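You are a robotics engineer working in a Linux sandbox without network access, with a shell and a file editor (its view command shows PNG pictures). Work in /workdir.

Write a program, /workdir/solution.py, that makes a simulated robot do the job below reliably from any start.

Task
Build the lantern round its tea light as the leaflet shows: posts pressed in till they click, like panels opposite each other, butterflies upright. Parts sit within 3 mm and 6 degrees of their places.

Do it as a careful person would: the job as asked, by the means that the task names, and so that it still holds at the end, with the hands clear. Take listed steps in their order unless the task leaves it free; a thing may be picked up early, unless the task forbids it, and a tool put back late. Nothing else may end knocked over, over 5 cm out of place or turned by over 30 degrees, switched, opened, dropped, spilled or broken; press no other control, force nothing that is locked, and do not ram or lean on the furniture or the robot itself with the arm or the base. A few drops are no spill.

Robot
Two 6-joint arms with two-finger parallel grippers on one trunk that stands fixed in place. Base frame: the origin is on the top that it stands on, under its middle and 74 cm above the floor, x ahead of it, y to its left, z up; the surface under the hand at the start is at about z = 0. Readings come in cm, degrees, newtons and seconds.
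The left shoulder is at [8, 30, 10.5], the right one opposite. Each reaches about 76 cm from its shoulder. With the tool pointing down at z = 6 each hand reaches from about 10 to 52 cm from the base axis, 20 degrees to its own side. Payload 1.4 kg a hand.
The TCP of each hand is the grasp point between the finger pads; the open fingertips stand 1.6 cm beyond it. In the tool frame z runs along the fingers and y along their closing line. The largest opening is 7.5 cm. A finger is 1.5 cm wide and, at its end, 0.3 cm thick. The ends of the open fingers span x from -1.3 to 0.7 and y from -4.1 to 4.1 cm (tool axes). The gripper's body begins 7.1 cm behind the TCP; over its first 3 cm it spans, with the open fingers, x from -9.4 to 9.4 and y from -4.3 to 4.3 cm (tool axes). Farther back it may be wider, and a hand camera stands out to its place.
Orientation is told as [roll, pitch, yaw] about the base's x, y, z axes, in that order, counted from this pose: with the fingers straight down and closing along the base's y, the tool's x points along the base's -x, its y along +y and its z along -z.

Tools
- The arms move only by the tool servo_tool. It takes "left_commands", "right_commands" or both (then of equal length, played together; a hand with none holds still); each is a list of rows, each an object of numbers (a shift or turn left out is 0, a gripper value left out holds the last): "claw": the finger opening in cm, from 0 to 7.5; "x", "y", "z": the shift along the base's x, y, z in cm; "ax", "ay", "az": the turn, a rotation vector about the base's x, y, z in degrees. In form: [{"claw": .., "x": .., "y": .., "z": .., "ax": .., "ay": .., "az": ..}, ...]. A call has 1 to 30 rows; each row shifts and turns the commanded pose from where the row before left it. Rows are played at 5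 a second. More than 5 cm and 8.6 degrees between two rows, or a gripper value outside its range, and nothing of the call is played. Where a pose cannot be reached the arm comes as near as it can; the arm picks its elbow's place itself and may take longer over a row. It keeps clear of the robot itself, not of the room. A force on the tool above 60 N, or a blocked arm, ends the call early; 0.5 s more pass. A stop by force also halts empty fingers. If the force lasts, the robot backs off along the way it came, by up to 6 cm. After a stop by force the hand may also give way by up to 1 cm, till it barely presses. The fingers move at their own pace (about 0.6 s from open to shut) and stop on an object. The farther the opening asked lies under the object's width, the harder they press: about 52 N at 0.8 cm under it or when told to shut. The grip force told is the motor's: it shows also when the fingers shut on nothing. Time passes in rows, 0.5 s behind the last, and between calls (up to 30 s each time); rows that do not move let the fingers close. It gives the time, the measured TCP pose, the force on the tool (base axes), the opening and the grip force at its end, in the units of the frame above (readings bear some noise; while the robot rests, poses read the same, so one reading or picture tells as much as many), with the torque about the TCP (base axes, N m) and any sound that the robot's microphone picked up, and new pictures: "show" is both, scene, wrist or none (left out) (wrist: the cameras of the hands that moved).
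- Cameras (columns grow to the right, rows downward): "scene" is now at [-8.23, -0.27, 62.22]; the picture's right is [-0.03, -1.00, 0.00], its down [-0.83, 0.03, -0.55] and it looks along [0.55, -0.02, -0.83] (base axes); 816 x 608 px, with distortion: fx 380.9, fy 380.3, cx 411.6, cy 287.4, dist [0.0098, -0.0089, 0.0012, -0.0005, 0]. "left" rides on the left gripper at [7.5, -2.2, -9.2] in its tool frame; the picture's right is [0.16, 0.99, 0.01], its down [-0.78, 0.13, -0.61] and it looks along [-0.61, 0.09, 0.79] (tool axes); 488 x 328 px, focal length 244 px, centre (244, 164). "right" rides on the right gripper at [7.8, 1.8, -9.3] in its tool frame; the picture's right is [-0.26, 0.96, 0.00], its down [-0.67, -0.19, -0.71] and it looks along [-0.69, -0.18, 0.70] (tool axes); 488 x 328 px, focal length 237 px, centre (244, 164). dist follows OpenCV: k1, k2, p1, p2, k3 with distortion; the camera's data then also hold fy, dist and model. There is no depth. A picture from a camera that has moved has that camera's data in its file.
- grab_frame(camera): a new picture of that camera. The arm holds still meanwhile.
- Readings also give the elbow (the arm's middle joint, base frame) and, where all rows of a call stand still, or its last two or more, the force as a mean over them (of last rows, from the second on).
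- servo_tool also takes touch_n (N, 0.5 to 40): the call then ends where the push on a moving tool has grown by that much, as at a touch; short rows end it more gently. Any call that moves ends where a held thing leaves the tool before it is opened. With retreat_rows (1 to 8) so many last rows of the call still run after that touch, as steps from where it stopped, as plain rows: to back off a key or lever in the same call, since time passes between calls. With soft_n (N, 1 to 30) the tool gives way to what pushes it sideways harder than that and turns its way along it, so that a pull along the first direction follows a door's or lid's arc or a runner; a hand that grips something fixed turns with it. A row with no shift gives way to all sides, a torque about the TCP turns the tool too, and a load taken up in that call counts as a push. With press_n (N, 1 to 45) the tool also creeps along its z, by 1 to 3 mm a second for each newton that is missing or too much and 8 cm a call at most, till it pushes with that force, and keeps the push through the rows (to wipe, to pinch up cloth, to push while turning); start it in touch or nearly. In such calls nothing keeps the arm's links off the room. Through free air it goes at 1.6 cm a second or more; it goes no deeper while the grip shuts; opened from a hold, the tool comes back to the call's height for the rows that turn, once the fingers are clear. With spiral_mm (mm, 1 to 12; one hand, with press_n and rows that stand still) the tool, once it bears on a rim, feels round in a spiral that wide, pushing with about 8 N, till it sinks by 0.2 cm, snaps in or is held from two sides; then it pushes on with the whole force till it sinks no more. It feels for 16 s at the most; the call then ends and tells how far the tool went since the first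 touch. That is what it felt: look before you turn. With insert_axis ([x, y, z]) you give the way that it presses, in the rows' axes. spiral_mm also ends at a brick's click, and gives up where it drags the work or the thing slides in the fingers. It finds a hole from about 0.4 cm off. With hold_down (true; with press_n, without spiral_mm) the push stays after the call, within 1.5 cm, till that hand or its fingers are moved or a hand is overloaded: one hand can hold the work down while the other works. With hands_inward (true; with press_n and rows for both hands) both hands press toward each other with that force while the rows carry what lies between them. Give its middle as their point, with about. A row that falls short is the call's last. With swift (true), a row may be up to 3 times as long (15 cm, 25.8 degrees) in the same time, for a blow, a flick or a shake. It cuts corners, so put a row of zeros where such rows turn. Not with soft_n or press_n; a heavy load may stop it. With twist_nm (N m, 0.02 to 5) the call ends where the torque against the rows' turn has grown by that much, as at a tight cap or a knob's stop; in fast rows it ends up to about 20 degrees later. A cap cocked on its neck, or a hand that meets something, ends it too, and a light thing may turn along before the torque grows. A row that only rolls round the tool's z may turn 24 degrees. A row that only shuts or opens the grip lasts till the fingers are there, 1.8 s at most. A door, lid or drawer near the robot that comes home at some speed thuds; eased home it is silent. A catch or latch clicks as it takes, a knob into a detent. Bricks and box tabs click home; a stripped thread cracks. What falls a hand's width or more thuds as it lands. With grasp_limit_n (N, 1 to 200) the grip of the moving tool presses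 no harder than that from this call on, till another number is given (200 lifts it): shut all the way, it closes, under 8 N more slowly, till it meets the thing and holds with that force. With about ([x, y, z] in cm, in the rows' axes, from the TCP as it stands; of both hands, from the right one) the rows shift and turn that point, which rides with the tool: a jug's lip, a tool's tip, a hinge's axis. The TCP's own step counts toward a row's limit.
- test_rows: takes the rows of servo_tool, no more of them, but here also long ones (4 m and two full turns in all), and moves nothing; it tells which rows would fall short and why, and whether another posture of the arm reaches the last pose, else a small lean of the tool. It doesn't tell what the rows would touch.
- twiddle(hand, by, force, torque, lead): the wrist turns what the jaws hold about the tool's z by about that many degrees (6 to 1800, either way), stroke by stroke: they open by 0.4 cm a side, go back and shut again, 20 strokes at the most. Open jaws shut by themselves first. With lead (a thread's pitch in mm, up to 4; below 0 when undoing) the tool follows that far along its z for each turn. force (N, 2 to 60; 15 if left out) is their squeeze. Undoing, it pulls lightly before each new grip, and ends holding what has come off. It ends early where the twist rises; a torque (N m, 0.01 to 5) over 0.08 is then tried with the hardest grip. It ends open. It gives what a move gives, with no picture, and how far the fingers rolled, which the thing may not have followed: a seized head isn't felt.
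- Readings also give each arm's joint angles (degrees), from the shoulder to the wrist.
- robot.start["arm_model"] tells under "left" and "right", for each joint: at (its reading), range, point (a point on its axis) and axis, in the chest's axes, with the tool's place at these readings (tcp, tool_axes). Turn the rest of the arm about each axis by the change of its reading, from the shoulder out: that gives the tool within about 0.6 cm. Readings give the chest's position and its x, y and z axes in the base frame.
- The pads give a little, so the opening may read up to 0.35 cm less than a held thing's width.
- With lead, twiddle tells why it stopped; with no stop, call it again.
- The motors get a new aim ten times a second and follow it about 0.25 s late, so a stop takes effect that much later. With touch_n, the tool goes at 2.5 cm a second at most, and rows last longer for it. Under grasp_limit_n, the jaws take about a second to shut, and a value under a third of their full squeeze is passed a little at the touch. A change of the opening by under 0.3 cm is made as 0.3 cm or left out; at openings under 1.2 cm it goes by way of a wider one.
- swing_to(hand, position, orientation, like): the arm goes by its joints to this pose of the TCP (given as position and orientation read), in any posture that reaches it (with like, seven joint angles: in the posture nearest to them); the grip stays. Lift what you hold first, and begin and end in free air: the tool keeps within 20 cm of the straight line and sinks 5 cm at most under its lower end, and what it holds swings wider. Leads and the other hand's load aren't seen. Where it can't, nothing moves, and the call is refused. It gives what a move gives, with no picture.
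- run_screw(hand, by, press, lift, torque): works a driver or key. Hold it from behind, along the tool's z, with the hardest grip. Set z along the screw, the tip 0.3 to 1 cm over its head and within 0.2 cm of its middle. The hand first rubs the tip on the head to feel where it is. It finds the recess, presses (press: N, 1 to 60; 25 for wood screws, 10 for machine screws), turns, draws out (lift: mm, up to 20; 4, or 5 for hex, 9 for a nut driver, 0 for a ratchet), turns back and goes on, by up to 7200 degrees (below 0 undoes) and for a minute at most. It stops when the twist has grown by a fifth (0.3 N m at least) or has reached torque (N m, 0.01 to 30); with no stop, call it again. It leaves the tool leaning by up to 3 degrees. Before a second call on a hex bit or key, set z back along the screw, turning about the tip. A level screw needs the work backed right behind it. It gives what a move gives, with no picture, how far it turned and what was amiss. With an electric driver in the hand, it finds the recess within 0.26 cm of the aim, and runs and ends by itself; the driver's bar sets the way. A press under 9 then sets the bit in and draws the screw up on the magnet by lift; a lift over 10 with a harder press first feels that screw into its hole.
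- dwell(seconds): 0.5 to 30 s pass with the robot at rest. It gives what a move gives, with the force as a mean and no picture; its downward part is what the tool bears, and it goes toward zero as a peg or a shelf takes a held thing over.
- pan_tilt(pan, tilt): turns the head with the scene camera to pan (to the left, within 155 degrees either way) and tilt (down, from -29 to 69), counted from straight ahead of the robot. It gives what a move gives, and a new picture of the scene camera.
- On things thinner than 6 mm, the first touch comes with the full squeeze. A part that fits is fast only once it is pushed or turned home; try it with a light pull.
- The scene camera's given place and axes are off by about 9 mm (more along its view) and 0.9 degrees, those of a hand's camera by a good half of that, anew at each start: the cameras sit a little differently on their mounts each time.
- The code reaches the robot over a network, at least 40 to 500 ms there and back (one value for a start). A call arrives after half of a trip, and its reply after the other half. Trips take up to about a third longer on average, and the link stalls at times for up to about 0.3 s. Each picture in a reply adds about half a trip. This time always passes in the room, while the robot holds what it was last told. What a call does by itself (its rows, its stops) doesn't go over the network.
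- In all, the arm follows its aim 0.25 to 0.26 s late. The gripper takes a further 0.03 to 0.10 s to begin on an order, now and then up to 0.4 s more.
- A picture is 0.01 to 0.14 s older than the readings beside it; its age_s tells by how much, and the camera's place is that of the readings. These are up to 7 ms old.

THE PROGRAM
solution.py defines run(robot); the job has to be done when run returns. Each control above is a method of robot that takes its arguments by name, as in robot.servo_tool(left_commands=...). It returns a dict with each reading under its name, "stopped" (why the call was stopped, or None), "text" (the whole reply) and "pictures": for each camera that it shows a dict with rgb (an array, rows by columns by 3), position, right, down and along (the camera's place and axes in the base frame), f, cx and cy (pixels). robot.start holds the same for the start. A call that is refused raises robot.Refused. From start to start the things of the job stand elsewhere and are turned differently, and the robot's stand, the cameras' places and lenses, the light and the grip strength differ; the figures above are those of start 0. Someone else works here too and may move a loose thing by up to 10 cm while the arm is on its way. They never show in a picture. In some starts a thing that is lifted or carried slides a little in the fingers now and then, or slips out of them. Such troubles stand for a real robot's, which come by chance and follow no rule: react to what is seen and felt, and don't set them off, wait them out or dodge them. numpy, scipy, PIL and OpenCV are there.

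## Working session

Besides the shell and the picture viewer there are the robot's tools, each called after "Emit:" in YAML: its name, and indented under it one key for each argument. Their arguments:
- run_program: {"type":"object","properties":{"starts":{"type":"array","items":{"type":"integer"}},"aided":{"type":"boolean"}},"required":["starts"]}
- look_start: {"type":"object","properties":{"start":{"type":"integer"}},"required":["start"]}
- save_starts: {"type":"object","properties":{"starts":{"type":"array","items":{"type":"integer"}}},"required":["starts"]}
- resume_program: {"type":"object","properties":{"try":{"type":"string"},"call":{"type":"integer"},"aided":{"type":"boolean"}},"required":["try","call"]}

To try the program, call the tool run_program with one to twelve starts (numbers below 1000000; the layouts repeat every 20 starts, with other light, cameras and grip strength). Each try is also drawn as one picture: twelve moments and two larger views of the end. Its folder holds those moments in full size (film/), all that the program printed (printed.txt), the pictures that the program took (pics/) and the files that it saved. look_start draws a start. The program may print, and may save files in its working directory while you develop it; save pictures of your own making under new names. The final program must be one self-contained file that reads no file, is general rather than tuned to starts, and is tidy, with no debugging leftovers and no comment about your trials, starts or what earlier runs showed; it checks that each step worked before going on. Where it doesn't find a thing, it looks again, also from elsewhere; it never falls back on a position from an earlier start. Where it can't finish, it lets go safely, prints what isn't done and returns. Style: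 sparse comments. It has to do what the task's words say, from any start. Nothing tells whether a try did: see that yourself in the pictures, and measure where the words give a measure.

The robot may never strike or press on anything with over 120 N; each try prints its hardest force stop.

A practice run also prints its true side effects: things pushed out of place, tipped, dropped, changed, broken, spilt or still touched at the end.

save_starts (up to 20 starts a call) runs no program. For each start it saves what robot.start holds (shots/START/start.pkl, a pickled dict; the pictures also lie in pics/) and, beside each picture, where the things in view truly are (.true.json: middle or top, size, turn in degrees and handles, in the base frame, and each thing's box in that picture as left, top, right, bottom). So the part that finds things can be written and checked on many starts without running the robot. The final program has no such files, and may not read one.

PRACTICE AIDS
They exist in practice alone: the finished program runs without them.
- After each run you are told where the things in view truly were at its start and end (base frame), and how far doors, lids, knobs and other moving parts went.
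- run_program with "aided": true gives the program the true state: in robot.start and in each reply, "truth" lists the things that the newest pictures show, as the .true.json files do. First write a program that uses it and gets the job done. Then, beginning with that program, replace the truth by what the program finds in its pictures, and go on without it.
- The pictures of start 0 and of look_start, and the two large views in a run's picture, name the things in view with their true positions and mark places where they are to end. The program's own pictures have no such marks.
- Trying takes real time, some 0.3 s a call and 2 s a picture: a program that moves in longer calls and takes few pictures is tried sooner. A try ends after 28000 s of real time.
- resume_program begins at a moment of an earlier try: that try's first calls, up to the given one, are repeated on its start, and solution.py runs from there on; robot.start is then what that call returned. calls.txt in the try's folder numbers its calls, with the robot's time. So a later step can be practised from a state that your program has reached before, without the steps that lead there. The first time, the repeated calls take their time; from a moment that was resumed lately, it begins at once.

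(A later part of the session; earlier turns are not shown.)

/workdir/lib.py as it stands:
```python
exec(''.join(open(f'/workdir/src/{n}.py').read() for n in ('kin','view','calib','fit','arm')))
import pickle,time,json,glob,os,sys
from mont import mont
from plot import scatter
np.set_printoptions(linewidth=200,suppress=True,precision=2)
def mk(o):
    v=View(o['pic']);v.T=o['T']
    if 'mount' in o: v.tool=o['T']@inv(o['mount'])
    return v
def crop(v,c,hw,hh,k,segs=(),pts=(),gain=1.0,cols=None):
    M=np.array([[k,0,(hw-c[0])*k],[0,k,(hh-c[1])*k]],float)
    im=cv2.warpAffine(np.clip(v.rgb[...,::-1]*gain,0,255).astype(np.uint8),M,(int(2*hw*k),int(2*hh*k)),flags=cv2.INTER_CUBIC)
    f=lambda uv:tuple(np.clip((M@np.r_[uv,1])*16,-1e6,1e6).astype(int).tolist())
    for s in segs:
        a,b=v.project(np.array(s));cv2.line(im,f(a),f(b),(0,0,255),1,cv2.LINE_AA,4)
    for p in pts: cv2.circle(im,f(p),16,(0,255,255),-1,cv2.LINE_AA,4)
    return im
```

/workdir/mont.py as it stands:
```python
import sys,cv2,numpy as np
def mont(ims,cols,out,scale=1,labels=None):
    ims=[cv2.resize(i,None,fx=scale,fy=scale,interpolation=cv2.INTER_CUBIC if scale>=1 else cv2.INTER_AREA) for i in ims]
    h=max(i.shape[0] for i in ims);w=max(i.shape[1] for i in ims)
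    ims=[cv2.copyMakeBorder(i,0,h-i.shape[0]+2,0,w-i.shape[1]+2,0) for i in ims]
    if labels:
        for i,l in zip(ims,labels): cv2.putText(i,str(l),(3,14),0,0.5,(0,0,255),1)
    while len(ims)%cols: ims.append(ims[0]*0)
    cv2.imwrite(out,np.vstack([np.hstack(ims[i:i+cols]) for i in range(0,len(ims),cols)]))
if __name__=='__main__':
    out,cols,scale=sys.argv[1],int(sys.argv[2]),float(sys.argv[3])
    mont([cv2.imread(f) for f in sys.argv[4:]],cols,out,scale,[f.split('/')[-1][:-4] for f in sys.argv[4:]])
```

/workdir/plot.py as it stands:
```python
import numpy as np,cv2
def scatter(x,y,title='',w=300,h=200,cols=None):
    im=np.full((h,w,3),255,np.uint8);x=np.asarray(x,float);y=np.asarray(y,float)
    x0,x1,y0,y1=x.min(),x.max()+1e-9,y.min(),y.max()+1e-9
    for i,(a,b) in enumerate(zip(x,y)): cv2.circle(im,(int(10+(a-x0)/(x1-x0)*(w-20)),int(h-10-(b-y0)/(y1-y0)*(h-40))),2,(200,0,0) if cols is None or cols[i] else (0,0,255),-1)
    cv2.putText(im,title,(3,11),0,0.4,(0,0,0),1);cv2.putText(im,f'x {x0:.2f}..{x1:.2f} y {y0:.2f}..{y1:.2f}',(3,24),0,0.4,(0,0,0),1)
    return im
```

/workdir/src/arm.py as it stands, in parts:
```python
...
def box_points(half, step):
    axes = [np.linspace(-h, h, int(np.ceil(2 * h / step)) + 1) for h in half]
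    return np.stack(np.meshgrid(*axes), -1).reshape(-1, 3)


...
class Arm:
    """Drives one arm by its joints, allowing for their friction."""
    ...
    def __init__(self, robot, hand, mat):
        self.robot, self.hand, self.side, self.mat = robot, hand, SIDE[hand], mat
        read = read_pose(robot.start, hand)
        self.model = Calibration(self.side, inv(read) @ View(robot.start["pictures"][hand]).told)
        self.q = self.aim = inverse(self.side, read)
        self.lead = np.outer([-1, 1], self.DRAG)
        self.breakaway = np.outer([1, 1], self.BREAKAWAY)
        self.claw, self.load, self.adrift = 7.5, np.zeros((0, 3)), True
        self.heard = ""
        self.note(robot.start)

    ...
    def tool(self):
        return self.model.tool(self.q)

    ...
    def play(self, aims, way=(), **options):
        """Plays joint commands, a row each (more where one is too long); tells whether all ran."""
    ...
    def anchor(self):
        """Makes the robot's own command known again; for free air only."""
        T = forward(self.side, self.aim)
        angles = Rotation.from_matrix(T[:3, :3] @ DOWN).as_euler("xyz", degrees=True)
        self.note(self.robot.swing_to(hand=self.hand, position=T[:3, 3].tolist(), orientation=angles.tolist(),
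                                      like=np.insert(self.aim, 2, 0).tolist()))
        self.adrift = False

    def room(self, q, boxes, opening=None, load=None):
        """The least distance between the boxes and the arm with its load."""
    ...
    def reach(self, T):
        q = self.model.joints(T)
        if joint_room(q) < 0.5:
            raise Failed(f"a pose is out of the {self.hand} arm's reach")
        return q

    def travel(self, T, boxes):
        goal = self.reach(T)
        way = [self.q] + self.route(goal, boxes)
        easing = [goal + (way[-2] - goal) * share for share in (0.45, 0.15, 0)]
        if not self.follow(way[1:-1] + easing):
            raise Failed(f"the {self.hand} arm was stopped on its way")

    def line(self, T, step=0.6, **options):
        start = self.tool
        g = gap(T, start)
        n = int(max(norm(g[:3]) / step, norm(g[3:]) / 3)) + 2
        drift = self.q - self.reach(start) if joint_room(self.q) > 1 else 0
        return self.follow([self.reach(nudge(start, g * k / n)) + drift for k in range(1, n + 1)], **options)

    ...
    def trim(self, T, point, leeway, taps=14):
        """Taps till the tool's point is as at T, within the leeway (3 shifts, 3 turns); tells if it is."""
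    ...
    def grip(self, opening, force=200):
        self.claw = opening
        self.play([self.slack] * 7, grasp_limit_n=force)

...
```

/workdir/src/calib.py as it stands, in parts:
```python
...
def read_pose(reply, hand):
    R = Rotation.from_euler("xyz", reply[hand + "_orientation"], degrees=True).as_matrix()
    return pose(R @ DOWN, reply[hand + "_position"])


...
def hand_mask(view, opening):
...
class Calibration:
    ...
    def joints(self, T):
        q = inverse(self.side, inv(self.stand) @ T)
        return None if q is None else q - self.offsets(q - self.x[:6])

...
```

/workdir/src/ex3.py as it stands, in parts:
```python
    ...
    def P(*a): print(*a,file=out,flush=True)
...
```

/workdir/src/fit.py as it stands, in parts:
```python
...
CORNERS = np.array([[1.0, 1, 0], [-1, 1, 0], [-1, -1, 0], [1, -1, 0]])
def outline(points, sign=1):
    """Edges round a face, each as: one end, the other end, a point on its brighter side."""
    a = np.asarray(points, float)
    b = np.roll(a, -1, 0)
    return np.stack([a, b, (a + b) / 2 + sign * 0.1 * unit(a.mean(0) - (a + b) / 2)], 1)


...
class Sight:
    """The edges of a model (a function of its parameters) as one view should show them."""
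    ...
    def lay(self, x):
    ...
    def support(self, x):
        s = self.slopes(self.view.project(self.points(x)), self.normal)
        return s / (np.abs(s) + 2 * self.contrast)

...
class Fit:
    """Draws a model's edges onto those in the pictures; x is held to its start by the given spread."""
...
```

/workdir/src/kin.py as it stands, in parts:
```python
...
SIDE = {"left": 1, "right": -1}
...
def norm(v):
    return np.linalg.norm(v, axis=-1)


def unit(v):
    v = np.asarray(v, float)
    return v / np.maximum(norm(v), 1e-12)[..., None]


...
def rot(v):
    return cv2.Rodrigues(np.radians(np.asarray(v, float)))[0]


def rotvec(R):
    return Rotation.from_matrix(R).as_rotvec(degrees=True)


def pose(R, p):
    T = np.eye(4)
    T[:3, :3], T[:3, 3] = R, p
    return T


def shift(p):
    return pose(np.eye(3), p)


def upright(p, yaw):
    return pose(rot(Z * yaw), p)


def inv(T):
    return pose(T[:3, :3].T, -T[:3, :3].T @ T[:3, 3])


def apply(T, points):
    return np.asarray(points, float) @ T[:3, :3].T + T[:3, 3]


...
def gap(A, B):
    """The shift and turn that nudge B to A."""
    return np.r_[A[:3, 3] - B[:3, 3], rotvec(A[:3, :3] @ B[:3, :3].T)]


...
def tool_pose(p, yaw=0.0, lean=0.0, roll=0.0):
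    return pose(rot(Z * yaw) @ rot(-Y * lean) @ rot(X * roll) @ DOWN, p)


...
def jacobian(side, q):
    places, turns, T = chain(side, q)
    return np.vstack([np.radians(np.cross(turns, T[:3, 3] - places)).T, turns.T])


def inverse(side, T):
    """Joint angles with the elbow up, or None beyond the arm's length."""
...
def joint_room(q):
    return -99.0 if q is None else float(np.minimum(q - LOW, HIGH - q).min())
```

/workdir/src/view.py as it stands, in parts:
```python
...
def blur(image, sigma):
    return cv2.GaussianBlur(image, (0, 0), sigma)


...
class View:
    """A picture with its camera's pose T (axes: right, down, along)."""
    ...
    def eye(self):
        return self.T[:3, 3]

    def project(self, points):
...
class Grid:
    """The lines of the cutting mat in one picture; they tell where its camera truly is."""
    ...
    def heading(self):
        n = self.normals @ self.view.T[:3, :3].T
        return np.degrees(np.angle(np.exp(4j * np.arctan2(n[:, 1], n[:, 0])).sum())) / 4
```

```bash
cd /workdir && cat > t17.py <<'EOF'
from lib import *
for s in range(20):
    if s==18: continue
    T=json.load(open(f'shots/{s}/pics/000_scene.true.json'))['things']
    b=T[0];k=b['size'][0]/10;B=upright([*b['centre'][:2],b['foot_top_z'][0]],b['yaw'])
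    leans=np.arange(0,61,5)
    def rooms(P,zs,side=1):
        return np.array([max(min(joint_room(inverse(side,P@tool_pose([0,0,z-0.5],y,l))) for z in zs) for y in (0,180)) for l in leans])
    f=lambda r:''.join('#' if x>=5 else '+' if x>=2 else '.' for x in r)
    o=[]
    for side in (1,-1):
        pl=[rooms(B@upright([0,0,0],90*i)@shift([0,3.64*k,0]),[9.7*k,(10.0+8.25)*k+0.6],side) for i in range(4)]
        pk=[rooms(upright([*t['centre'][:2],t['foot_top_z'][1]],t['yaw']),[0,3],side) for t in T if t['name'].endswith('panel')]
        o+=[*[f(r) for r in pl],'|',f(np.min(pk,0)),'||']
    print(f'{s:2d}',*o)
EOF
python3 t17.py
```

```text
 0 ...+######### ...########## ..+########## .....######## | ############# || ..+########## ....+######## ..########### ..+########## | ........##### ||
 1 ....######### ...+######### .......###### .....######## | ############# || .+++######++. .+########### ..++####++... .+########### | ....######### ||
 2 ............. ...########## ............. ..+########## | ############# || ..+########## ....+++++++.. ..+########## ............. | .......###### ||
 3 ....+++++.... ..########### ............. ..+########## | ############# || ...########## .+########### .+########### ...########## | ........##### ||
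 4 ..########### .....+####### ..+########## ..+########## | ########+.... || ..########### ..########### ...########## ...+######### | .......###### ||
 5 ....######### ........##### .....######## ....+######## | ############# || +############ .++#######+.. +############ ++##########+ | ....######### ||
 6 ..########### ..++++###+++. ..+########## ............. | ############# || ..++########+ .+########### ++##########+ .############ | .....######## ||
 7 ...........+# .....######## ............. ......####### | ############# || .+########### .++########## .+########### ..++######### | ....######### ||
 8 ............. ....######### ............. ...+######### | ############# || ..+########## .+########### ..+########## .+########### | ...########## ||
 9 ...+######### ...+######### ......####### .....######## | ############+ || ....+######## ..########### ..+########## ..+########## | ......####### ||
10 ..+########## ......+###### ..########### ..+########## | #########+... || ............. ...########## ............. ..+########## | .........#### ||
11 ...+######### ....+######## ....+######## .......+##### | ############# || ............. ..+########## ....+++####++ ..+########## | .....######## ||
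12 ....+######## ......####### ......+###### ....######### | ############# || .+########### ..+########## ..########### ...+######### | ....######### ||
13 ...########## ...++######## ..+########## .........++++ | ############# || ...+######### ..+########## .+########### .+########### | ............# ||
14 ....+######## ...########## .........++## ....######### | ############# || ..+########## .+########### .+########### ...########## | ....######### ||
15 ....######### ...########## ..+########## .....######## | ############# || ...########## ...+######### ..########### ..########### | .....######## ||
16 ............. ....######### ............. ....######### | ############# || ..########### ............. ..########### ............. | ........##### ||
17 .....+####### ..+########## ..+########## ...########## | ############+ || ..+########## ............. ..+########## ............. | ........##### ||
19 ..+########## ............. ..########### .....++...... | ############# || .+++######++. .+########### ............. ..########### | .....######## ||
```

```bash
cd /workdir && cat > t18.py <<'EOF'
from lib import *
np.set_printoptions(precision=2)
for s in (0,3,7,17):
    log=pickle.load(open(f'runs/004_start{s}/log.pkl','rb'))
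    for hand in SIDE:
        E=[];Tq=[]
        for h,q,r in log:
            if h!=hand: continue
            qm=inverse(SIDE[h],read_pose(r,h));J=jacobian(SIDE[h],qm)
            J[:3]*=180/np.pi/100
            E.append(q-qm);Tq.append(-J.T@np.r_[r[h+'_force'],r[h+'_moment']])
        E=np.array(E);Tq=np.array(Tq)
        P=[np.polyfit(E[:,j],Tq[:,j],1) for j in range(6)]
        print(s,hand,'K',np.array([p[0] for p in P])*180/np.pi,'off',np.array([p[1] for p in P]),'res',np.array([np.std(Tq[:,j]-np.polyval(P[j],E[:,j])) for j in range(6)]))
print(log[3][2]['text'])
EOF
python3 t18.py; cat runs/006_start0/out.txt | cut -c1-420
```

```text
0 left K [15.3  -7.78 56.04 -7.43  4.15  1.17] off [-0.08 -0.2   0.13  0.11  0.08 -0.01] res [0.19 0.25 0.32 0.44 0.12 0.07]
0 right K [ 10.92 -19.64  59.82  -0.62   3.65   3.21] off [-0.01 -0.04  0.03  0.    0.    0.  ] res [0.21 0.27 0.4  0.65 0.13 0.09]
3 left K [ 25.33  -5.58  61.78 -32.88   1.39   1.71] off [-0.03 -0.35  0.27 -0.08  0.06  0.04] res [0.22 0.34 0.43 0.5  0.13 0.09]
3 right K [ 30.38 -11.87  55.43 -13.5   -0.11   2.93] off [ 0.01 -0.04  0.06  0.01 -0.02  0.01] res [0.21 0.33 0.29 0.61 0.16 0.09]
7 left K [ 24.05 -11.01  50.27 -31.94   1.35   0.95] off [ 0.13 -0.28  0.14 -0.15  0.03  0.01] res [0.22 0.35 0.42 0.5  0.11 0.09]
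7 right K [ 26.   -11.18  48.65  -2.66  -2.57   3.35] off [-0.01 -0.04 -0.   -0.07 -0.01  0.02] res [0.17 0.26 0.27 0.52 0.19 0.08]
17 left K [ 16.32   2.63  37.81 -17.67   1.31   1.6 ] off [ 0.03 -0.07  0.06 -0.02 -0.04  0.  ] res [0.19 0.27 0.39 0.4  0.14 0.07]
17 right K [ 21.79 -17.97  61.19 -24.17   3.32   2.48] off [ 0.01 -0.1   0.22  0.03 -0.01 -0.01] res [0.19 0.28 0.28 0.61 0.12 0.09]
t: 8.5
left_position: [25.88, 18.33, 14.72]
left_orientation: [-1.7, 19.1, -138.4]
left_force: [1.6, -2.4, 0.3]
left_mean force: [1.61, -1.78, 1.41]
left_moment: [-0.04, -0.01, 0.04]
left_opening: 7.5
left_gripper_force: 0.0
left_joint angles: [54.7, -9.1, 0.0, 113.3, 79.7, 108.8, -82.7]
left_elbow: [4.7, 31.79, 36.6]
right_position: [33.11, -31.61, 15.91]
right_orientation: [0.3, -4.4, -0.2]
right_force: [2.4, -0.2, 1.0]
right_mean force: [3.27, 0.46, 1.78]
right_moment: [0.01, 0.02, -0.03]
right_opening: 7.5
right_gripper_force: 0.0
right_joint angles: [-3.3, 5.9, 0.0, 90.0, 79.7, 89.4, -3.1]
right_elbow: [10.7, -30.3, 36.83]
left joints allow a turn about the tool's z of: [30.0, -220.0]
chest position: [-0.01, 0.0, 10.5]
chest axes: [[1.0, 0.0, 0.0], [0.0, 1.0, 0.0], [0.0, 0.0, 1.0]]
head pan, tilt: [-3.7, 59.1]
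free [-0.   -0.02 -0.22 -0.24  0.36 -0.2 ]
touch6 read [33.18 36.17  1.59] sum [33. 36. -2.] (['t: 370.4', "stopped in row 15 (left hand): the force on the tool changed by as much as was asked; the commanded pose now lies on the row's line, as far along as the tool got"], [1.0, -0.4, 4.0], "stopped in row 15 (left hand): the force on the tool changed by as much as was asked; the commanded pose now lies on the row's line, as far along as the tool got")
   after [33.18 36.17  1.59] [0.76, 0.02, 3.96]
   cmd-read at stop [-0.08 -0.14 -0.19  0.11  0.11  0.  ]
touch15 read [33.31 36.21  1.56] sum [33. 36. -2.] (['t: 382.6', "stopped in row 19 (left hand): the force on the tool changed by as much as was asked; the commanded pose now lies on the row's line, as far along as the tool got"], [1.1, 0.1, 4.7], "stopped in row 19 (left hand): the force on the tool changed by as much as was asked; the commanded pose now lies on the row's line, as far along as the tool got")
   after [33.24 36.19  1.56] [-0.1, 0.43, 3.45]
   cmd-read at stop [-0.29 -0.19 -0.3   0.46  1.01  0.05]
retreat read [33.23 36.08  1.55] sum [33. 36. -2.] (['t: 395.2', 'a touch in row 18; it went on from row 20'], [-1.1, 0.2, 3.5], None)
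   after [33.23 36.08  1.55] [-0.62, 0.41, 3.95]
   cmd-read at stop [-0.24 -0.14 -0.48  0.26  0.86  0.05]
press read [33.18 36.19  1.34] sum [33.  36.   2.5] (['t: 406.9'], [2.7, 0.4, 20.4], None)
   after [33.18 36.19  1.34] [2.02, 0.76, 20.99]
   cmd-read at stop [-0.27 -0.14 -3.13  0.46  0.86  0.05]
spiral read [33.27 36.27  1.45] sum [33.  36.   2.5] (['t: 434.4', 'the left tool went since the first touch: [-0.01, 0.0, -0.01]'], [-2.0, -0.6, 7.9], None)
   after [33.27 36.26  1.45] [-2.45, -0.42, 7.29]
   cmd-read at stop [-0.    0.02 -1.46  0.11  1.56  0.25]
soft read [33.22 36.25  1.42] sum [33.  36.  -0.5] (['t: 445.6'], [0.6, 0.9, 11.2], None)
   after [33.22 36.25  1.42] [1.36, 1.0, 10.64]
   cmd-read at stop [-0.27 -0.2  -1.83  0.06  0.96  0.15]
plain read [33.22 36.09  1.43] sum [33.  36.  -0.5] (['t: 456.7'], [-0.3, -0.7, 10.3], None)
   after [33.22 36.09  1.43] [-0.13, 0.3, 10.28]
   cmd-read at stop [-0.24 -0.14 -1.99  0.56  0.86  0.51]
(['t: 464.0'], [-0.1, 0.6, -1.0], None) [33.93, 36.17, 11.17]
swing [-0.13  0.   -0.1   0.01  0.21  0.1 ]
```

```bash
cd /workdir && cat > src/exA.py <<'EOF'
import pickle,time,traceback
np.set_printoptions(linewidth=200,suppress=True,precision=2)
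OUT=open('out.txt','w');LOG=[]
def P(*a): print(*a,file=OUT,flush=True)
def base_edges(x):
    e=[outline(CORNERS*5+Z*1.41)]+[outline(CORNERS*.39+c*3.64+Z*1.41,-1) for c in CORNERS]
    return apply(upright([x[0],x[1],0],x[2]),np.vstack(e)*x[3])
class Part:
    def __init__(s,kind,T,half): s.kind,s.T,s.half=kind,T,np.array(half,float)
    @property
    def box(s): return s.T@shift(-Z*s.half[2]),s.half
class Ex:
    def __init__(s,robot):
        s.robot=robot
        v=View(robot.start['pictures']['scene']);g=Grid(v);s.mat=upright([0,0,0],g.heading())
        s.arms={h:Arm(robot,h,s.mat) for h in SIDE};s.load_truth(robot.start['truth'])
    def load_truth(s,T):
        s.parts=[];s.z0=[t for t in T if 'base' in t['name']][0]['foot_top_z'][0]
        for t in T:
            if 'yaw' not in t: continue
            p=Part(t['name'],upright([*t['centre'][:2],t['foot_top_z'][1]-s.z0],t['yaw']),np.array(t['size'])/2)
            if 'leaflet' in p.kind:
                p.T=upright([*t['centre'][:2],0],t['yaw'])@shift([0,-p.half[1],0])@pose(rot(-X*12),[0,0,0])@shift([0,5,27]);p.half=np.array([p.half[0],5,14])
            s.parts.append(p)
        s.base=s.find('base')[0];s.B=upright([*s.base.T[:2,3],0],heading(s.base.T));s.k=s.base.half[0]/5
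    def find(s,n): return [p for p in s.parts if p.kind.endswith(n)]
    def boxes(s,*skip): return [p.box for p in s.parts if p not in skip]+[(shift([-2,0,30]),np.array([7,6,32.]))]
    def look(s,a,tag=''):
        v=a.look();LOG.append(dict(tag=tag,hand=a.hand,pic=a.reply['pictures'][a.hand],T=v.T,mount=a.model.mount,open=a.opening,truth=a.reply.get('truth'),B=s.B,k=s.k,q=a.q))
        P('look',len(LOG)-1,a.hand,tag,v.located);return v
    def truth(s,*names):
        r=s.robot.grab_frame(camera='scene');LOG.append(dict(tag='scene',pic=r['pictures']['scene'],T=np.eye(4),truth=r['truth']))
        b=[t for t in r['truth'] if 'base' in t['name']]
        P('truth',len(LOG)-1,[(t['name'][:12],t['centre'],t['yaw'],t['tilt'],t['foot_top_z']) for t in r['truth'] if 'yaw' in t and (norm(t['centre'][:2]-s.B[:2,3])<7 or any(t['name'].endswith(n) for n in names))])
        return r['truth']
    def say(s,a,tag):
        P(tag,'tcp',a.tool[:3,3],'F',a.force,'M',a.reply[a.hand+'_moment'],'open',a.opening,a.reply[a.hand+'_gripper_force'],[l for l in a.reply['text'].split('\n') if not l.startswith(('right','left','chest','head','t:'))])
    def fit_base(s,vs,search=0):
        x=np.r_[s.B[:2,3],heading(s.B),s.k]
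        if search:
            S=[Sight(v,base_edges,blur(v.pale,1.5)) for v in vs]
            for t in S:t.lay(x)
            x=x+max([np.r_[a,b,0,0] for a in np.arange(-3.6,3.6,.3) for b in np.arange(-3.6,3.6,.3)],key=lambda d:sum(t.support(x+d).sum() for t in S))
        return Fit([Sight(v,base_edges,v.pale) for v in vs],x,[1,1,5,.03],(6,4,3,2,1.5))
    def calibrate(s,a):
        a.anchor();vs=[];sd=a.side;b=s.B[:3,3];d=b-[6,30*sd,0];az=np.degrees(np.arctan2(d[1],d[0]))
        for p,y,l,r in (([26,sd*16,16],-sd*30,8,0),(b+[-2,sd*7,15],az+55,15,0),(b+[0,sd*6,15],az-55,15,0),(b+[0,sd*2,13],az,15,0)):
            for dz,dl in ((0,0),(-2,5),(-3,15),(-4,25)):
                T=tool_pose(p+Z*dz,y,l+dl,r)
                if joint_room(a.model.joints(T))>2: break
            a.travel(T,s.boxes());vs.append(s.look(a,'cal'))
        f=s.fit_base(vs[1:],1);P('base',f.x,f.share,s.B[:2,3],heading(s.B));s.k=f.x[3]
        W=s.B@inv(upright([*f.x[:2],0],f.x[2]));S=W@a.model.stand;a.model.x[12:15]=S[:3,3];a.model.x[15:18]=rotvec(S[:3,:3]);a.mat=W@a.mat
    def park(s,a): a.travel(tool_pose([28,a.side*36,16],a.side*10,10),s.boxes())
    def choose(s,part,goals,turns,grips,opening,rise,hands=('left','right')):
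        best=(1e9,);boxes=s.boxes(part)
        for a in [s.arms[h] for h in hands]:
            def cost(T,up):
                qs=[a.model.joints(shift(Z*z)@T) for z in (0,up)];r=min(map(joint_room,qs))
                if r<3: return 1e9
                c=min(a.room(q,boxes,opening) for q in qs)
                return 1e9 if c<.3 else max(0,10-r)**2*.05+10*max(0,1-c)**2+(norm(T[:2,3]-[6,30*a.side])/40)**2
            for c0,G in grips:
                if c0>best[0]: continue
                c1,S=min(((cost(part.T@upright([0,0,0],y)@G,rise[0]),y) for y in turns))
                if c0+c1>best[0]: continue
                c2,i,y=min((cost(g@upright([0,0,0],y)@G,rise[1]),i,y) for i,g in enumerate(goals) for y in turns)
                if c0+c1+c2<best[0]: best=(c0+c1+c2,a,part.T@upright([0,0,0],S),G,goals[i]@upright([0,0,0],y),i)
        P('choose',part.kind,round(best[0],2),best[1].hand,best[3][:3,3],np.degrees(np.arcsin(best[3][0,2])).round(),a.model.joints(best[2]@best[3]),a.model.joints(best[4]@best[3]))
        return best[1:]
    def pick(s,a,part,T0,G,opening,above,lift,force=200):
        a.claw=opening;T=T0@G
        a.travel(shift(Z*above)@T,s.boxes());s.look(a,'pre')
        P('trim',a.trim(shift(Z*above)@T,np.zeros(3),[.15,.15,.5,1,1,1]));a.line(T);P('miss',gap(a.tool,T));s.look(a,'at')
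        P('trim',a.trim(T,np.zeros(3),[.06,.06,.2,.6,.6,.8]),gap(a.tool,T));s.look(a,'at2')
        a.grip(0,force);s.say(a,'grip');s.look(a,'gripped');H=inv(a.tool)@T0
        a.line(shift(Z*lift)@a.tool);s.say(a,'lifted');s.look(a,'lifted');LOG[-1]['H']=H
        a.load=apply(H@shift(-Z*part.half[2]),box_points(part.half,1.5))
        return H
    def observe(s,o,target,tag,skip):
        best=None
        for y in range(-180,180,15):
            for l in (30,45,60):
              for d in (16,19):
                T=tool_pose([0,0,0],y,l);C=T@o.model.mount;ray=unit(C[:3,:3]@[0,-.25,1]);T[:3,3]=target-ray*d-C[:3,3]
                q=o.model.joints(T)
                if joint_room(q)>4 and o.room(q,s.boxes(*skip)+s.extra)>2:
                    c=abs(ray[2])+d/20+abs(q[5])/200
                    if best is None or c<best[0]: best=(c,T)
        o.travel(best[1],s.boxes(*skip)+s.extra);s.look(o,tag)
    def post(s,mode):
        k=s.k;part=[p for p in s.find('post') if norm(p.T[:2,3]-s.B[:2,3])>7][0]
        goals=[s.B@shift(c*3.64*k+Z*10.1*k) for c in CORNERS];goals=[g for g in goals if min(norm(p.T[:2,3]-g[:2,3]) for p in s.find('post'))>1]
        grips=[(abs(l-15)/20+abs(d-2)/2,tool_pose([0,0,-d],0,l)) for l in (15,5,25,35,45) for d in (2,1)]
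        a,T0,G,goal,_=s.choose(part,goals,(0,90,180,270),grips,2.6,(5,5))
        H=s.pick(a,part,T0,G,2.6,2.5-G[2,3],3);s.truth('post','rack')
        tip=apply(H,-Z*9.6*k);hover=shift(Z*(1.41*k+.3+9.6*k-goal[2,3]))@goal@inv(H)
        a.travel(shift(Z*1.5)@hover,s.boxes(part));s.look(a,'over');a.line(hover);s.look(a,'hover')
        for _ in range(2):
            P('trim',a.trim(hover,tip,[.04,.04,.12,.5,.5,.7]),gap(a.tool@shift(tip),hover@shift(tip)));s.look(a,'hover');LOG[-1]['H']=H
            P('seen',gap(a.tool@shift(tip),hover@shift(tip)))
        s.truth();T=a.tool
        if mode=='plain':
            for d in (1.0,1.8,3,4.5,6,7.5,9):
                a.heard='';a.play(list(np.linspace(a.aim,a.reach(shift(-Z*d)@T)+a.lead.mean(0),5)[1:])+[a.reach(shift(-Z*d)@T)+a.lead.mean(0)]*2);s.say(a,f'push {d} tip {apply(a.tool,tip)}')
                if 'click' in a.heard: break
        else:
            a.play([a.slack]*10,press_n=30,spiral_mm=3,insert_axis=[0,0,-1]);s.say(a,f'spiral tip {apply(a.tool,tip)}')
        s.look(a,'pressed');s.truth()
        if mode=='plain': a.play(list(np.linspace(a.aim,a.slack,5)[1:]))
        else:
            a.aim=a.reach(shift(-Z*a.force[2]/5.5)@a.tool);a.play(list(np.linspace(a.aim,a.slack,5)[1:]))
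        s.say(a,'relaxed');a.grip(2.6);a.load=np.zeros((0,3));part.T=goal;s.look(a,'released')
        a.line(shift(Z*5)@a.tool);s.look(a,'up');s.truth()
        if mode!='plain': a.aim=a.slack;a.anchor()
        f=s.fit_base([mk2(LOG[-2])]);P('base',f.x,f.share)
def mk2(o):
    v=View(o['pic']);v.T=o['T'];v.tool=o['T']@inv(o['mount']);v.hand=hand_mask(v,o['open']);return v
def run(robot):
    try:
        main(Ex(robot))
    except Exception:
        P(traceback.format_exc());print(traceback.format_exc()[-600:])
    finally:
        pickle.dump(LOG,open('log.pkl','wb'))
EOF
cat > src/m1.py <<'EOF'
def main(s):
    s.calibrate(s.arms['right']);s.park(s.arms['right'])
    s.calibrate(s.arms['left'])
    for m in ('plain','spiral','plain','plain'): s.post(m)
EOF
cat src/kin.py src/view.py src/calib.py src/fit.py src/arm.py src/exA.py src/m1.py > solution.py; python3 -c "import solution"
```

```text
(no output)
```

Emit:
run_program:
  starts: [0]
  aided: true

```text
start 0: the program ran to its end; ended at 272 s after 170 calls; force stops 0; side effects: none; picture: runs/007_start0/film.png
truly, at the start (base frame, cm): square lantern base middle [24.5, -2.5, 0.9], turned -96.0 degrees; teal butterfly panel middle [23.9, 19.4, 5.1], turned -92.0 degrees; purple flower panel middle [27.9, 19.3, 5.1], turned -92.0 degrees; teal butterfly panel middle [32.1, 19.2, 5.1], turned -92.0 degrees; purple flower panel middle [36.1, 19.0, 5.1], turned -92.0 degrees; white wax tea light middle [24.7, -16.5, 1.8], turned 24.0 degrees; lantern roof middle [31.1, -28.0, 3.7], turned -120.0 degrees; grooved post middle [23.6, 12.6, 5.1], turned 153.0 degrees; grooved post middle [27.6, 12.4, 5.1], turned 121.0 degrees; grooved post middle [31.6, 12.3, 5.1], turned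 -52.0 degrees; grooved post middle [35.7, 12.2, 5.1], turned -61.0 degrees; roof board middle [28.1, -21.5, 0.5], turned -102.0 degrees; panel rack middle [29.8, 16.9, 1.1], turned -92.0 degrees; lantern leaflet middle [57.0, -8.5, 13.1], turned -94.0 degrees; pink napkin middle [27.9, -54.4, 1.5], its own corners [[23.9, -57.2, 0.0], [19.1, -50.8, 0.0], [25.0, -43.2, 0.0], [38.3, -63.8, 0.0]], 32% lying open
truly, at the end (base frame, cm): square lantern base middle [24.4, -2.5, 0.9], turned -95.0 degrees; teal butterfly panel middle [23.8, 19.4, 5.1], turned -92.0 degrees; purple flower panel middle [27.9, 19.3, 5.1], turned -92.0 degrees; teal butterfly panel middle [32.1, 19.2, 5.1], turned -92.0 degrees; purple flower panel middle [36.1, 19.0, 5.1], turned -92.0 degrees; white wax tea light middle [24.7, -16.5, 1.8], turned 24.0 degrees; lantern roof middle [31.1, -28.0, 3.7], turned -120.0 degrees; grooved post middle [21.9, 5.1, 1.5], turned 174.0 degrees; grooved post middle [28.3, 0.8, 5.3], turned 175.0 degrees; grooved post middle [20.5, -5.8, 5.2], turned -5.0 degrees; grooved post middle [26.9, -10.2, 0.6], turned -93.0 degrees; roof board middle [28.1, -21.5, 0.5], turned -102.0 degrees; pink napkin middle [27.9, -54.4, 1.5], its own corners [[23.9, -57.2, 0.0], [19.1, -50.8, 0.0], [25.0, -43.2, 0.0], [38.3, -63.8, 0.0]], 32% lying open; lantern leaflet middle [57.0, -8.5, 13.1], turned -94.0 degrees; panel rack middle [29.8, 16.9, 1.1], turned -92.0 degrees
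```

```bash
cd /workdir && grep -v '^look.*True' runs/007_start0/out.txt | cut -c1-330 | sed "s/np.float64//g" | head -90
```

```text
base [ 25.04  -2.86 -95.45   1.  ] 0.9935064935064936 [24.5 -2.5] -96.00000000000001
base [ 23.05  -2.75 -95.44   1.  ] 0.9941634241245136 [24.5 -2.5] -96.00000000000001
choose grooved post 1.54 left [ 0.  0. -1.] 15.0 None [ 63.87  22.11  85.13  87.41  94.74 155.74]
trim True
miss [-0.08  0.05  0.07  0.03 -0.03  0.07]
trim True [ 0.03  0.01  0.04 -0.04 -0.22 -0.02]
grip tcp [23.74 12.68  8.97] F [-0.33  0.66  0.14] M [0.0, -0.05, -0.04] open 1.26 52.2 []
lifted tcp [23.64 12.74 11.9 ] F [-2.4  1.4 -3.1] M [0.02, -0.01, 0.02] open 1.26 52.1 []
truth 13 [('square lante', [24.5, -2.5, 0.9], -96.0, 0, [0.0, 1.9]), ('grooved post', [23.5, 12.7, 8.1], 153.0, 0, [3.3, 12.9]), ('grooved post', [27.6, 12.4, 5.1], 121.0, 0, [0.4, 9.9]), ('grooved post', [31.6, 12.3, 5.1], -52.0, 0, [0.4, 9.9]), ('grooved post', [35.6, 12.2, 5.1], -61.0, 0, [0.4, 9.9]), ('panel rack', [29.8, 16
trim True [-0.03 -0.03  0.   -0.13  0.17  0.06]
seen [ 0.02 -0.   -0.03 -0.05  0.1   0.07]
trim True [ 0.02 -0.   -0.03 -0.05  0.1   0.07]
seen [ 0.02 -0.   -0.03 -0.06  0.11  0.07]
truth 18 [('square lante', [24.5, -2.5, 0.9], -96.0, 0, [0.0, 1.9]), ('grooved post', [21.4, 1.5, 6.5], 175.0, 0, [1.7, 11.2])]
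push 1.0 tip [21.35  1.41  1.39] tcp [21.45  1.57 10.02] F [ 1.1  -1.29  3.89] M [0.15, 0.06, 0.01] open 1.26 52.1 []
push 1.8 tip [21.34  1.44  1.26] tcp [21.39  1.69  9.89] F [ 0.52 -1.01  9.2 ] M [0.19, 0.04, -0.04] open 1.26 52.0 []
push 3 tip [21.35  1.41  1.21] tcp [21.35  1.77  9.83] F [-0.11  1.03 15.51] M [0.35, 0.06, -0.02] open 1.26 52.2 []
push 4.5 tip [21.39  0.88  1.08] tcp [21.3   1.51  9.68] F [-1.58  3.01 22.88] M [0.42, 0.18, -0.01] open 1.26 52.0 []
push 6 tip [21.4  -0.17 -3.31] tcp [21.44  0.44  5.3 ] F [-1.34 -0.77  9.07] M [-0.05, 0.04, 0.01] open 1.26 52.0 []
push 7.5 tip [21.47 -0.37 -3.82] tcp [21.47  0.32  4.78] F [-1.11 -1.63  7.85] M [0.43, 0.09, 0.09] open 1.26 52.5 []
push 9 tip [21.52 -0.38 -5.41] tcp [21.51  0.29  3.19] F [-0.95 -1.35  7.93] M [0.37, 0.08, 0.02] open 1.24 52.0 []
truth 20 [('square lante', [24.5, -2.5, 0.9], -96.0, 0, [0.0, 1.9]), ('grooved post', [21.7, 3.0, 2.0], 174.0, 68, [-0.4, 4.4])]
relaxed tcp [21.42  0.18  3.27] F [-0.3  0.9  0.4] M [0.0, -0.01, -0.04] open 1.24 51.9 []
truth 23 [('square lante', [24.5, -2.5, 0.9], -96.0, 0, [0.0, 1.9])]
base [ 24.5   -2.51 -95.99   0.99] 0.8990825688073395
choose grooved post 1.45 left [ 0.  0. -2.] 15.0 None [ 53.68  29.29  77.07  87.25  97.17 145.79]
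trim True
miss [ 0.09  0.01 -0.05 -0.09 -0.12  0.09]
trim True [ 0.02 -0.05 -0.06 -0.08 -0.07 -0.06]
grip tcp [27.51 12.15  7.85] F [-0.3   0.4   1.52] M [0.0, -0.01, 0.02] open 1.25 52.0 []
lifted tcp [27.37 12.24 10.65] F [-0.5  0.6 -1.8] M [0.0, -0.03, 0.01] open 1.25 52.1 []
truth 29 [('square lante', [24.5, -2.5, 0.9], -96.0, 0, [0.0, 1.9]), ('grooved post', [21.9, 4.9, 1.5], 175.0, 76, [-0.3, 3.4]), ('grooved post', [27.6, 12.5, 7.9], 121.0, 1, [3.1, 12.7]), ('grooved post', [31.6, 12.3, 5.1], -52.0, 0, [0.4, 9.9]), ('grooved post', [35.6, 12.2, 5.1], -61.0, 0, [0.4, 9.9]), ('panel rack', [29.8, 1
trim True [-0.03  0.03  0.01 -0.13  0.18 -0.32]
seen [-0.04  0.06 -0.07 -0.02  0.22 -0.31]
trim True [ 0.02 -0.02 -0.09 -0.17  0.11 -0.32]
seen [ 0.03 -0.04 -0.07 -0.23  0.08 -0.31]
truth 34 [('square lante', [24.5, -2.5, 0.9], -96.0, 0, [0.0, 1.9]), ('grooved post', [28.7, 0.8, 6.4], 174.0, 0, [1.6, 11.2])]
spiral tip [28.68  0.36  1.22] tcp [28.65  0.54  8.73] F [-0.52  0.32  8.85] M [0.07, 0.09, 0.03] open 1.24 52.0 ['the left tool went since the first touch: [0.08, 0.04, 0.01]']
truth 36 [('square lante', [24.5, -2.5, 0.9], -96.0, 0, [0.0, 1.9]), ('grooved post', [28.7, 0.9, 6.2], 174.0, 5, [1.3, 11.0])]
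relaxed tcp [28.61  0.81  9.  ] F [-2.2  3.8 -1.8] M [-0.04, -0.03, 0.03] open 1.24 52.6 []
truth 39 [('square lante', [24.5, -2.5, 0.9], -96.0, 0, [0.0, 1.9]), ('grooved post', [28.4, 0.8, 5.3], 175.0, 0, [0.6, 10.1])]
base [ 24.51  -2.5  -95.88   1.  ] 0.6712328767123288
choose grooved post 1.61 left [ 0.  0. -2.] 15.0 None [ 58.79   7.63 105.71  80.84  95.98 150.79]
trim True
miss [ 0.06 -0.01  0.04  0.02 -0.22  0.06]
trim True [-0.04 -0.03  0.08  0.2  -0.15 -0.19]
grip tcp [31.55 12.24  7.98] F [-0.23 -0.08  0.71] M [0.05, 0.03, -0.01] open 1.26 52.0 []
lifted tcp [31.51 12.28 10.62] F [-0.6  0.6 -2.6] M [-0.02, 0.0, 0.03] open 1.26 51.6 []
truth 45 [('square lante', [24.5, -2.5, 0.9], -96.0, 0, [0.0, 1.9]), ('grooved post', [22.0, 5.0, 1.5], 175.0, 76, [-0.3, 3.3]), ('grooved post', [28.4, 0.8, 5.3], 175.0, 0, [0.6, 10.1]), ('grooved post', [31.6, 12.4, 7.8], -52.0, 0, [3.0, 12.6]), ('grooved post', [35.7, 12.2, 5.1], -61.0, 0, [0.4, 9.9]), ('panel rack', [29.8, 1
trim True [-0.04 -0.01  0.01 -0.12  0.1  -0.05]
seen [-0.11 -0.   -0.04  0.03  0.05 -0.09]
trim True [-0.03  0.04 -0.    0.12 -0.12 -0.05]
seen [-0.03  0.03 -0.04  0.11 -0.14 -0.14]
truth 50 [('square lante', [24.5, -2.5, 0.9], -96.0, 0, [0.0, 1.9]), ('grooved post', [28.4, 0.8, 5.3], 175.0, 0, [0.6, 10.1]), ('grooved post', [20.5, -5.6, 6.5], -6.0, 1, [1.7, 11.3])]
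push 1.0 tip [20.53 -5.77  1.13] tcp [20.52 -5.81  8.76] F [ 0.55 -1.41  0.92] M [0.01, 0.0, 0.01] open 1.25 52.5 []
push 1.8 tip [20.51 -5.8   0.59] tcp [20.51 -5.83  8.23] F [-0.1  -1.04  1.16] M [0.08, 0.03, -0.02] open 1.25 52.0 []
push 3 tip [20.53 -5.88  0.26] tcp [20.51 -5.85  7.9 ] F [ 1.46 -2.54  9.91] M [0.35, 0.18, 0.01] open 1.25 52.1 ['heard: snap']
push 4.5 tip [20.57 -6.03  0.13] tcp [20.49 -5.85  7.76] F [ 0.5  -0.42 14.95] M [0.46, 0.29, -0.05] open 1.26 52.2 []
push 6 tip [20.56 -6.17  0.07] tcp [20.45 -5.88  7.7 ] F [ 0.37  2.2  20.76] M [0.5, 0.48, -0.08] open 1.27 52.1 []
push 7.5 tip [20.57 -6.27 -0.08] tcp [20.41 -5.85  7.54] F [-0.38  4.95 27.3 ] M [0.51, 0.59, -0.14] open 1.27 51.8 []
push 9 tip [20.49 -6.2  -0.68] tcp [20.34 -5.77  6.94] F [-0.28  6.55 31.89] M [0.53, 0.59, -0.07] open 1.28 52.4 []
truth 52 [('square lante', [24.4, -2.5, 0.9], -95.0, 0, [0.0, 1.9]), ('grooved post', [28.3, 0.8, 5.3], 175.0, 0, [0.6, 10.1]), ('grooved post', [20.5, -5.8, 5.2], -5.0, 0, [0.4, 10.0])]
relaxed tcp [20.47 -5.92  8.05] F [1.  1.3 3.1] M [0.04, 0.33, -0.06] open 1.27 52.1 []
truth 55 [('square lante', [24.4, -2.5, 0.9], -95.0, 0, [0.0, 1.9]), ('grooved post', [28.3, 0.8, 5.3], 175.0, 0, [0.6, 10.1]), ('grooved post', [20.5, -5.8, 5.2], -5.0, 0, [0.4, 10.0])]
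base [ 24.44  -2.53 -95.14   0.99] 0.7692307692307693
choose grooved post 1.88 left [ 0.  0. -2.] 15.0 None [ 47.12  15.4   96.39  80.93  98.63 139.33]
trim True
miss [ 0.08 -0.04  0.15 -0.03 -0.48 -0.14]
trim True [ 0.05 -0.05  0.06  0.03 -0.33 -0.18]
grip tcp [35.77 12.17  7.93] F [-1.11  0.58 -0.16] M [0.0, 0.0, -0.01] open 1.26 52.5 []
lifted tcp [35.66 12.18 10.58] F [-0.9 -0.5 -1.9] M [-0.02, -0.03, 0.0] open 1.26 51.9 []
truth 61 [('square lante', [24.4, -2.5, 0.9], -95.0, 0, [0.0, 1.9]), ('grooved post', [21.9, 5.0, 1.5], 174.0, 76, [-0.3, 3.3]), ('grooved post', [28.3, 0.8, 5.3], 175.0, 0, [0.6, 10.1]), ('grooved post', [20.5, -5.8, 5.2], -5.0, 0, [0.4, 10.0]), ('grooved post', [35.5, 12.3, 7.7], -61.0, 1, [2.9, 12.5]), ('panel rack', [29.8, 1
trim True [-0.02  0.01  0.02 -0.2   0.12 -0.02]
seen [-0.08 -0.   -0.05 -0.15  0.3  -0.04]
trim True [-0.02  0.01 -0.04 -0.08  0.2  -0.2 ]
seen [ 0.06  0.06 -0.05 -0.01 -0.02 -0.23]
truth 66 [('square lante', [24.4, -2.5, 0.9], -95.0, 0, [0.0, 1.9]), ('grooved post', [28.3, 0.8, 5.3], 175.0, 0, [0.6, 10.1]), ('grooved post', [20.5, -5.8, 5.2], -5.0, 0, [0.4, 10.0]), ('grooved post', [27.8, -6.5, 6.3], -96.0, 0, [1.5, 11.1])]
push 1.0 tip [27.87 -6.53  1.48] tcp [27.86 -6.57  9.1 ] F [ 1.66 -2.9   4.7 ] M [0.11, 0.03, 0.02] open 1.26 51.7 []
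push 1.8 tip [27.87 -6.52  1.37] tcp [27.84 -6.53  9.  ] F [ 1.57 -2.3   7.96] M [0.19, 0.08, -0.01] open 1.26 51.7 []
push 3 tip [28.21 -7.14  1.3 ] tcp [28.05 -6.9   8.92] F [ 0.87 -1.47 11.06] M [0.19, 0.09, -0.04] open 1.26 52.0 []
push 4.5 tip [28.22 -7.17  1.21] tcp [27.99 -6.83  8.82] F [ 0.03  0.25 16.33] M [0.32, 0.17, 0.0] open 1.26 51.6 []
push 6 tip [28.19 -7.35  1.11] tcp [27.9  -6.87  8.71] F [-1.48  2.54 21.36] M [0.46, 0.23, -0.05] open 1.26 52.2 []
push 7.5 tip [29.08 -9.88 -0.87] tcp [28.66 -8.88  6.68] F [-0.81  0.32 13.93] M [0.18, 0.09, 0.01] open 1.26 52.0 []
push 9 tip [ 30.33 -11.91  -0.88] tcp [ 29.58 -10.43   6.56] F [-0.77  0.57 18.06] M [0.21, 0.07, 0.05] open 1.26 51.8 []
truth 68 [('square lante', [24.4, -2.5, 0.9], -95.0, 0, [0.0, 1.9]), ('grooved post', [28.3, 0.8, 5.3], 175.0, 0, [0.6, 10.1]), ('grooved post', [20.5, -5.8, 5.2], -5.0, 0, [0.4, 10.0])]
relaxed tcp [ 29.77 -10.53   6.96] F [-0.5  3.  -0.5] M [-0.01, -0.02, -0.02] open 1.26 52.2 []
truth 71 [('square lante', [24.4, -2.5, 0.9], -95.0, 0, [0.0, 1.9]), ('grooved post', [28.3, 0.8, 5.3], 175.0, 0, [0.6, 10.1]), ('grooved post', [20.5, -5.8, 5.2], -5.0, 0, [0.4, 10.0])]
base [ 24.5  -2.5 -96.    1. ] 0.0
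```

```bash
cd /workdir && cat > t19.py <<'EOF'
from lib import *
L=pickle.load(open('runs/007_start0/log.pkl','rb'))
ims=[L[i]['pic']['rgb'][...,::-1].copy() for i in (24,33)]
cr=[]
for i in (17,33,49,65):
    v=mk(L[i]);p=apply(v.tool@L[i]['H'],-Z*8.6);cr.append(crop(v,v.project(p),24,30,5))
c2=[]
for i in (14,30,46,62):
    v=mk(L[i]);p=apply(v.tool@L[i+3]['H'],-Z*8.6);c2.append(crop(v,v.project(p),24,30,5))
mont([np.hstack(ims),np.hstack(cr),np.hstack(c2)],1,'v/a.png')
EOF
python3 t19.py
```

```text
(no output)
```

View /workdir/v/a.png

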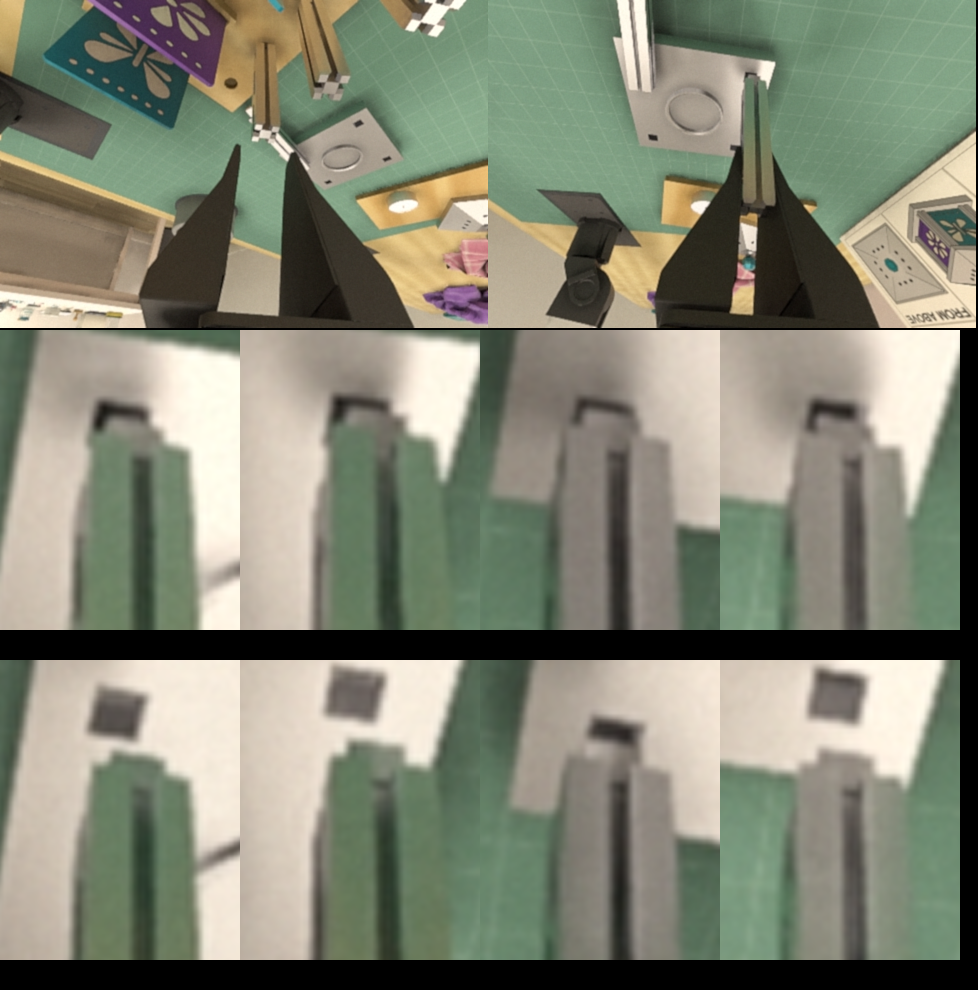

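```bash
cd /workdir && cat >> src/fit.py <<'EOF'
def silhouette(eye, T, half):
    """The edges that bound a box as the eye sees it, each with the box's middle as third point."""
    e, edges = apply(inv(T), eye), []
    for a, b, c in ((0, 1, 2), (1, 2, 0), (2, 0, 1)):
        for sb, sc in CORNERS[:, :2]:
            if (sb * e[b] > half[b]) != (sc * e[c] > half[c]):
                p = np.zeros((3, 3))
                p[:2, a], p[:2, b], p[:2, c] = (half[a], -half[a]), sb * half[b], sc * half[c]
                edges.append(p)
    return apply(T, np.array(edges))


EOF
cat > t20.py <<'EOF'
from lib import *
np.set_printoptions(precision=3)
L=pickle.load(open('runs/007_start0/log.pkl','rb'))
def flush(H):
    z=unit(H[:3,2]*[1,0,1]);y=Y*np.sign(H[1,1]);return pose(np.array([np.cross(y,z),y,z]).T,H[:3,3]*[1,0,1])
cr=[]
for i in (14,30,46,62):
    v=mk(L[i]);H=flush(L[i+3]['H']);k=L[i]['k'];T=v.tool@H;e=apply(inv(T),v.eye);sx,sy=np.sign(e[:2]);c=apply(inv(H),[0,0,.5])
    def model(x):
        o,p,l=x[6:];b=-9.6;s=b+l
        pts=np.array([[-o,o,s+1],[-o,o,s],[o,o,s],[o,p+.03,s],[p,p,b+.4],[p,p,b],[p,-p,b],[p,-p,b+.4],[o,-p+.1,s],[o,-o,s],[o,-o,s+3]])*[sx,sy,1]
        E=np.stack([pts[:-1],pts[1:]],1)[[0,1,2,4,5,6,8,9]];m=E.mean(1)
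        out=np.array([Y,Y,-Z,Y,-Z,-Y,-Z,-Y])*[sx,sy,1]
        E=np.concatenate([E,(m+.1*out)[:,None]],1)
        top=np.array([[[o,a*.3,0],[o,a*o,0],[o,a*.45,-.2]] for a in (1,-1)])*[sx,sy,1]
        return apply(T@shift(c)@pose(rot(x[3:6]),x[:3])@shift(-c),np.vstack([E,top])*k)
    S=Sight(v,model,v.pale,masked=False)
    f=Fit([S],[0,0,0,0,0,0,.64,.37,1.0],[.1,.04,.1,.4,1.5,.5,.02,.05,.1],(4,3,2,1.5,1.5))
    print(f.x,f.share,np.sqrt(np.diag(f.cover)))
    cr.append(crop(v,v.project(apply(T,-Z*8.6)),24,30,5,model(f.x)[:,:2]));cr.append(crop(v,v.project(apply(T,-Z*0)),24,30,5,model(f.x)[:,:2]))
mont(cr[::2]+cr[1::2],4,'v/a.png')
EOF
python3 t20.py
```

```text
[ 0.008  0.014  0.036  0.21  -0.404 -0.073  0.649  0.359  0.899] 0.9333333333333333 [0.076 0.029 0.056 0.25  0.373 0.476 0.015 0.03  0.061]
[-0.018 -0.02  -0.018 -0.222  0.063  0.055  0.651  0.346  0.883] 0.6078431372549019 [0.077 0.031 0.058 0.285 0.424 0.467 0.018 0.032 0.059]
[-0.038  0.017  0.001  0.201  0.597 -0.092  0.652  0.363  1.007] 0.6274509803921569 [0.078 0.029 0.058 0.29  0.61  0.474 0.015 0.03  0.09 ]
[ 0.016 -0.016 -0.002 -0.182 -0.947  0.007  0.646  0.359  0.883] 0.5714285714285714 [0.078 0.031 0.057 0.282 0.41  0.473 0.016 0.03  0.056]
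```

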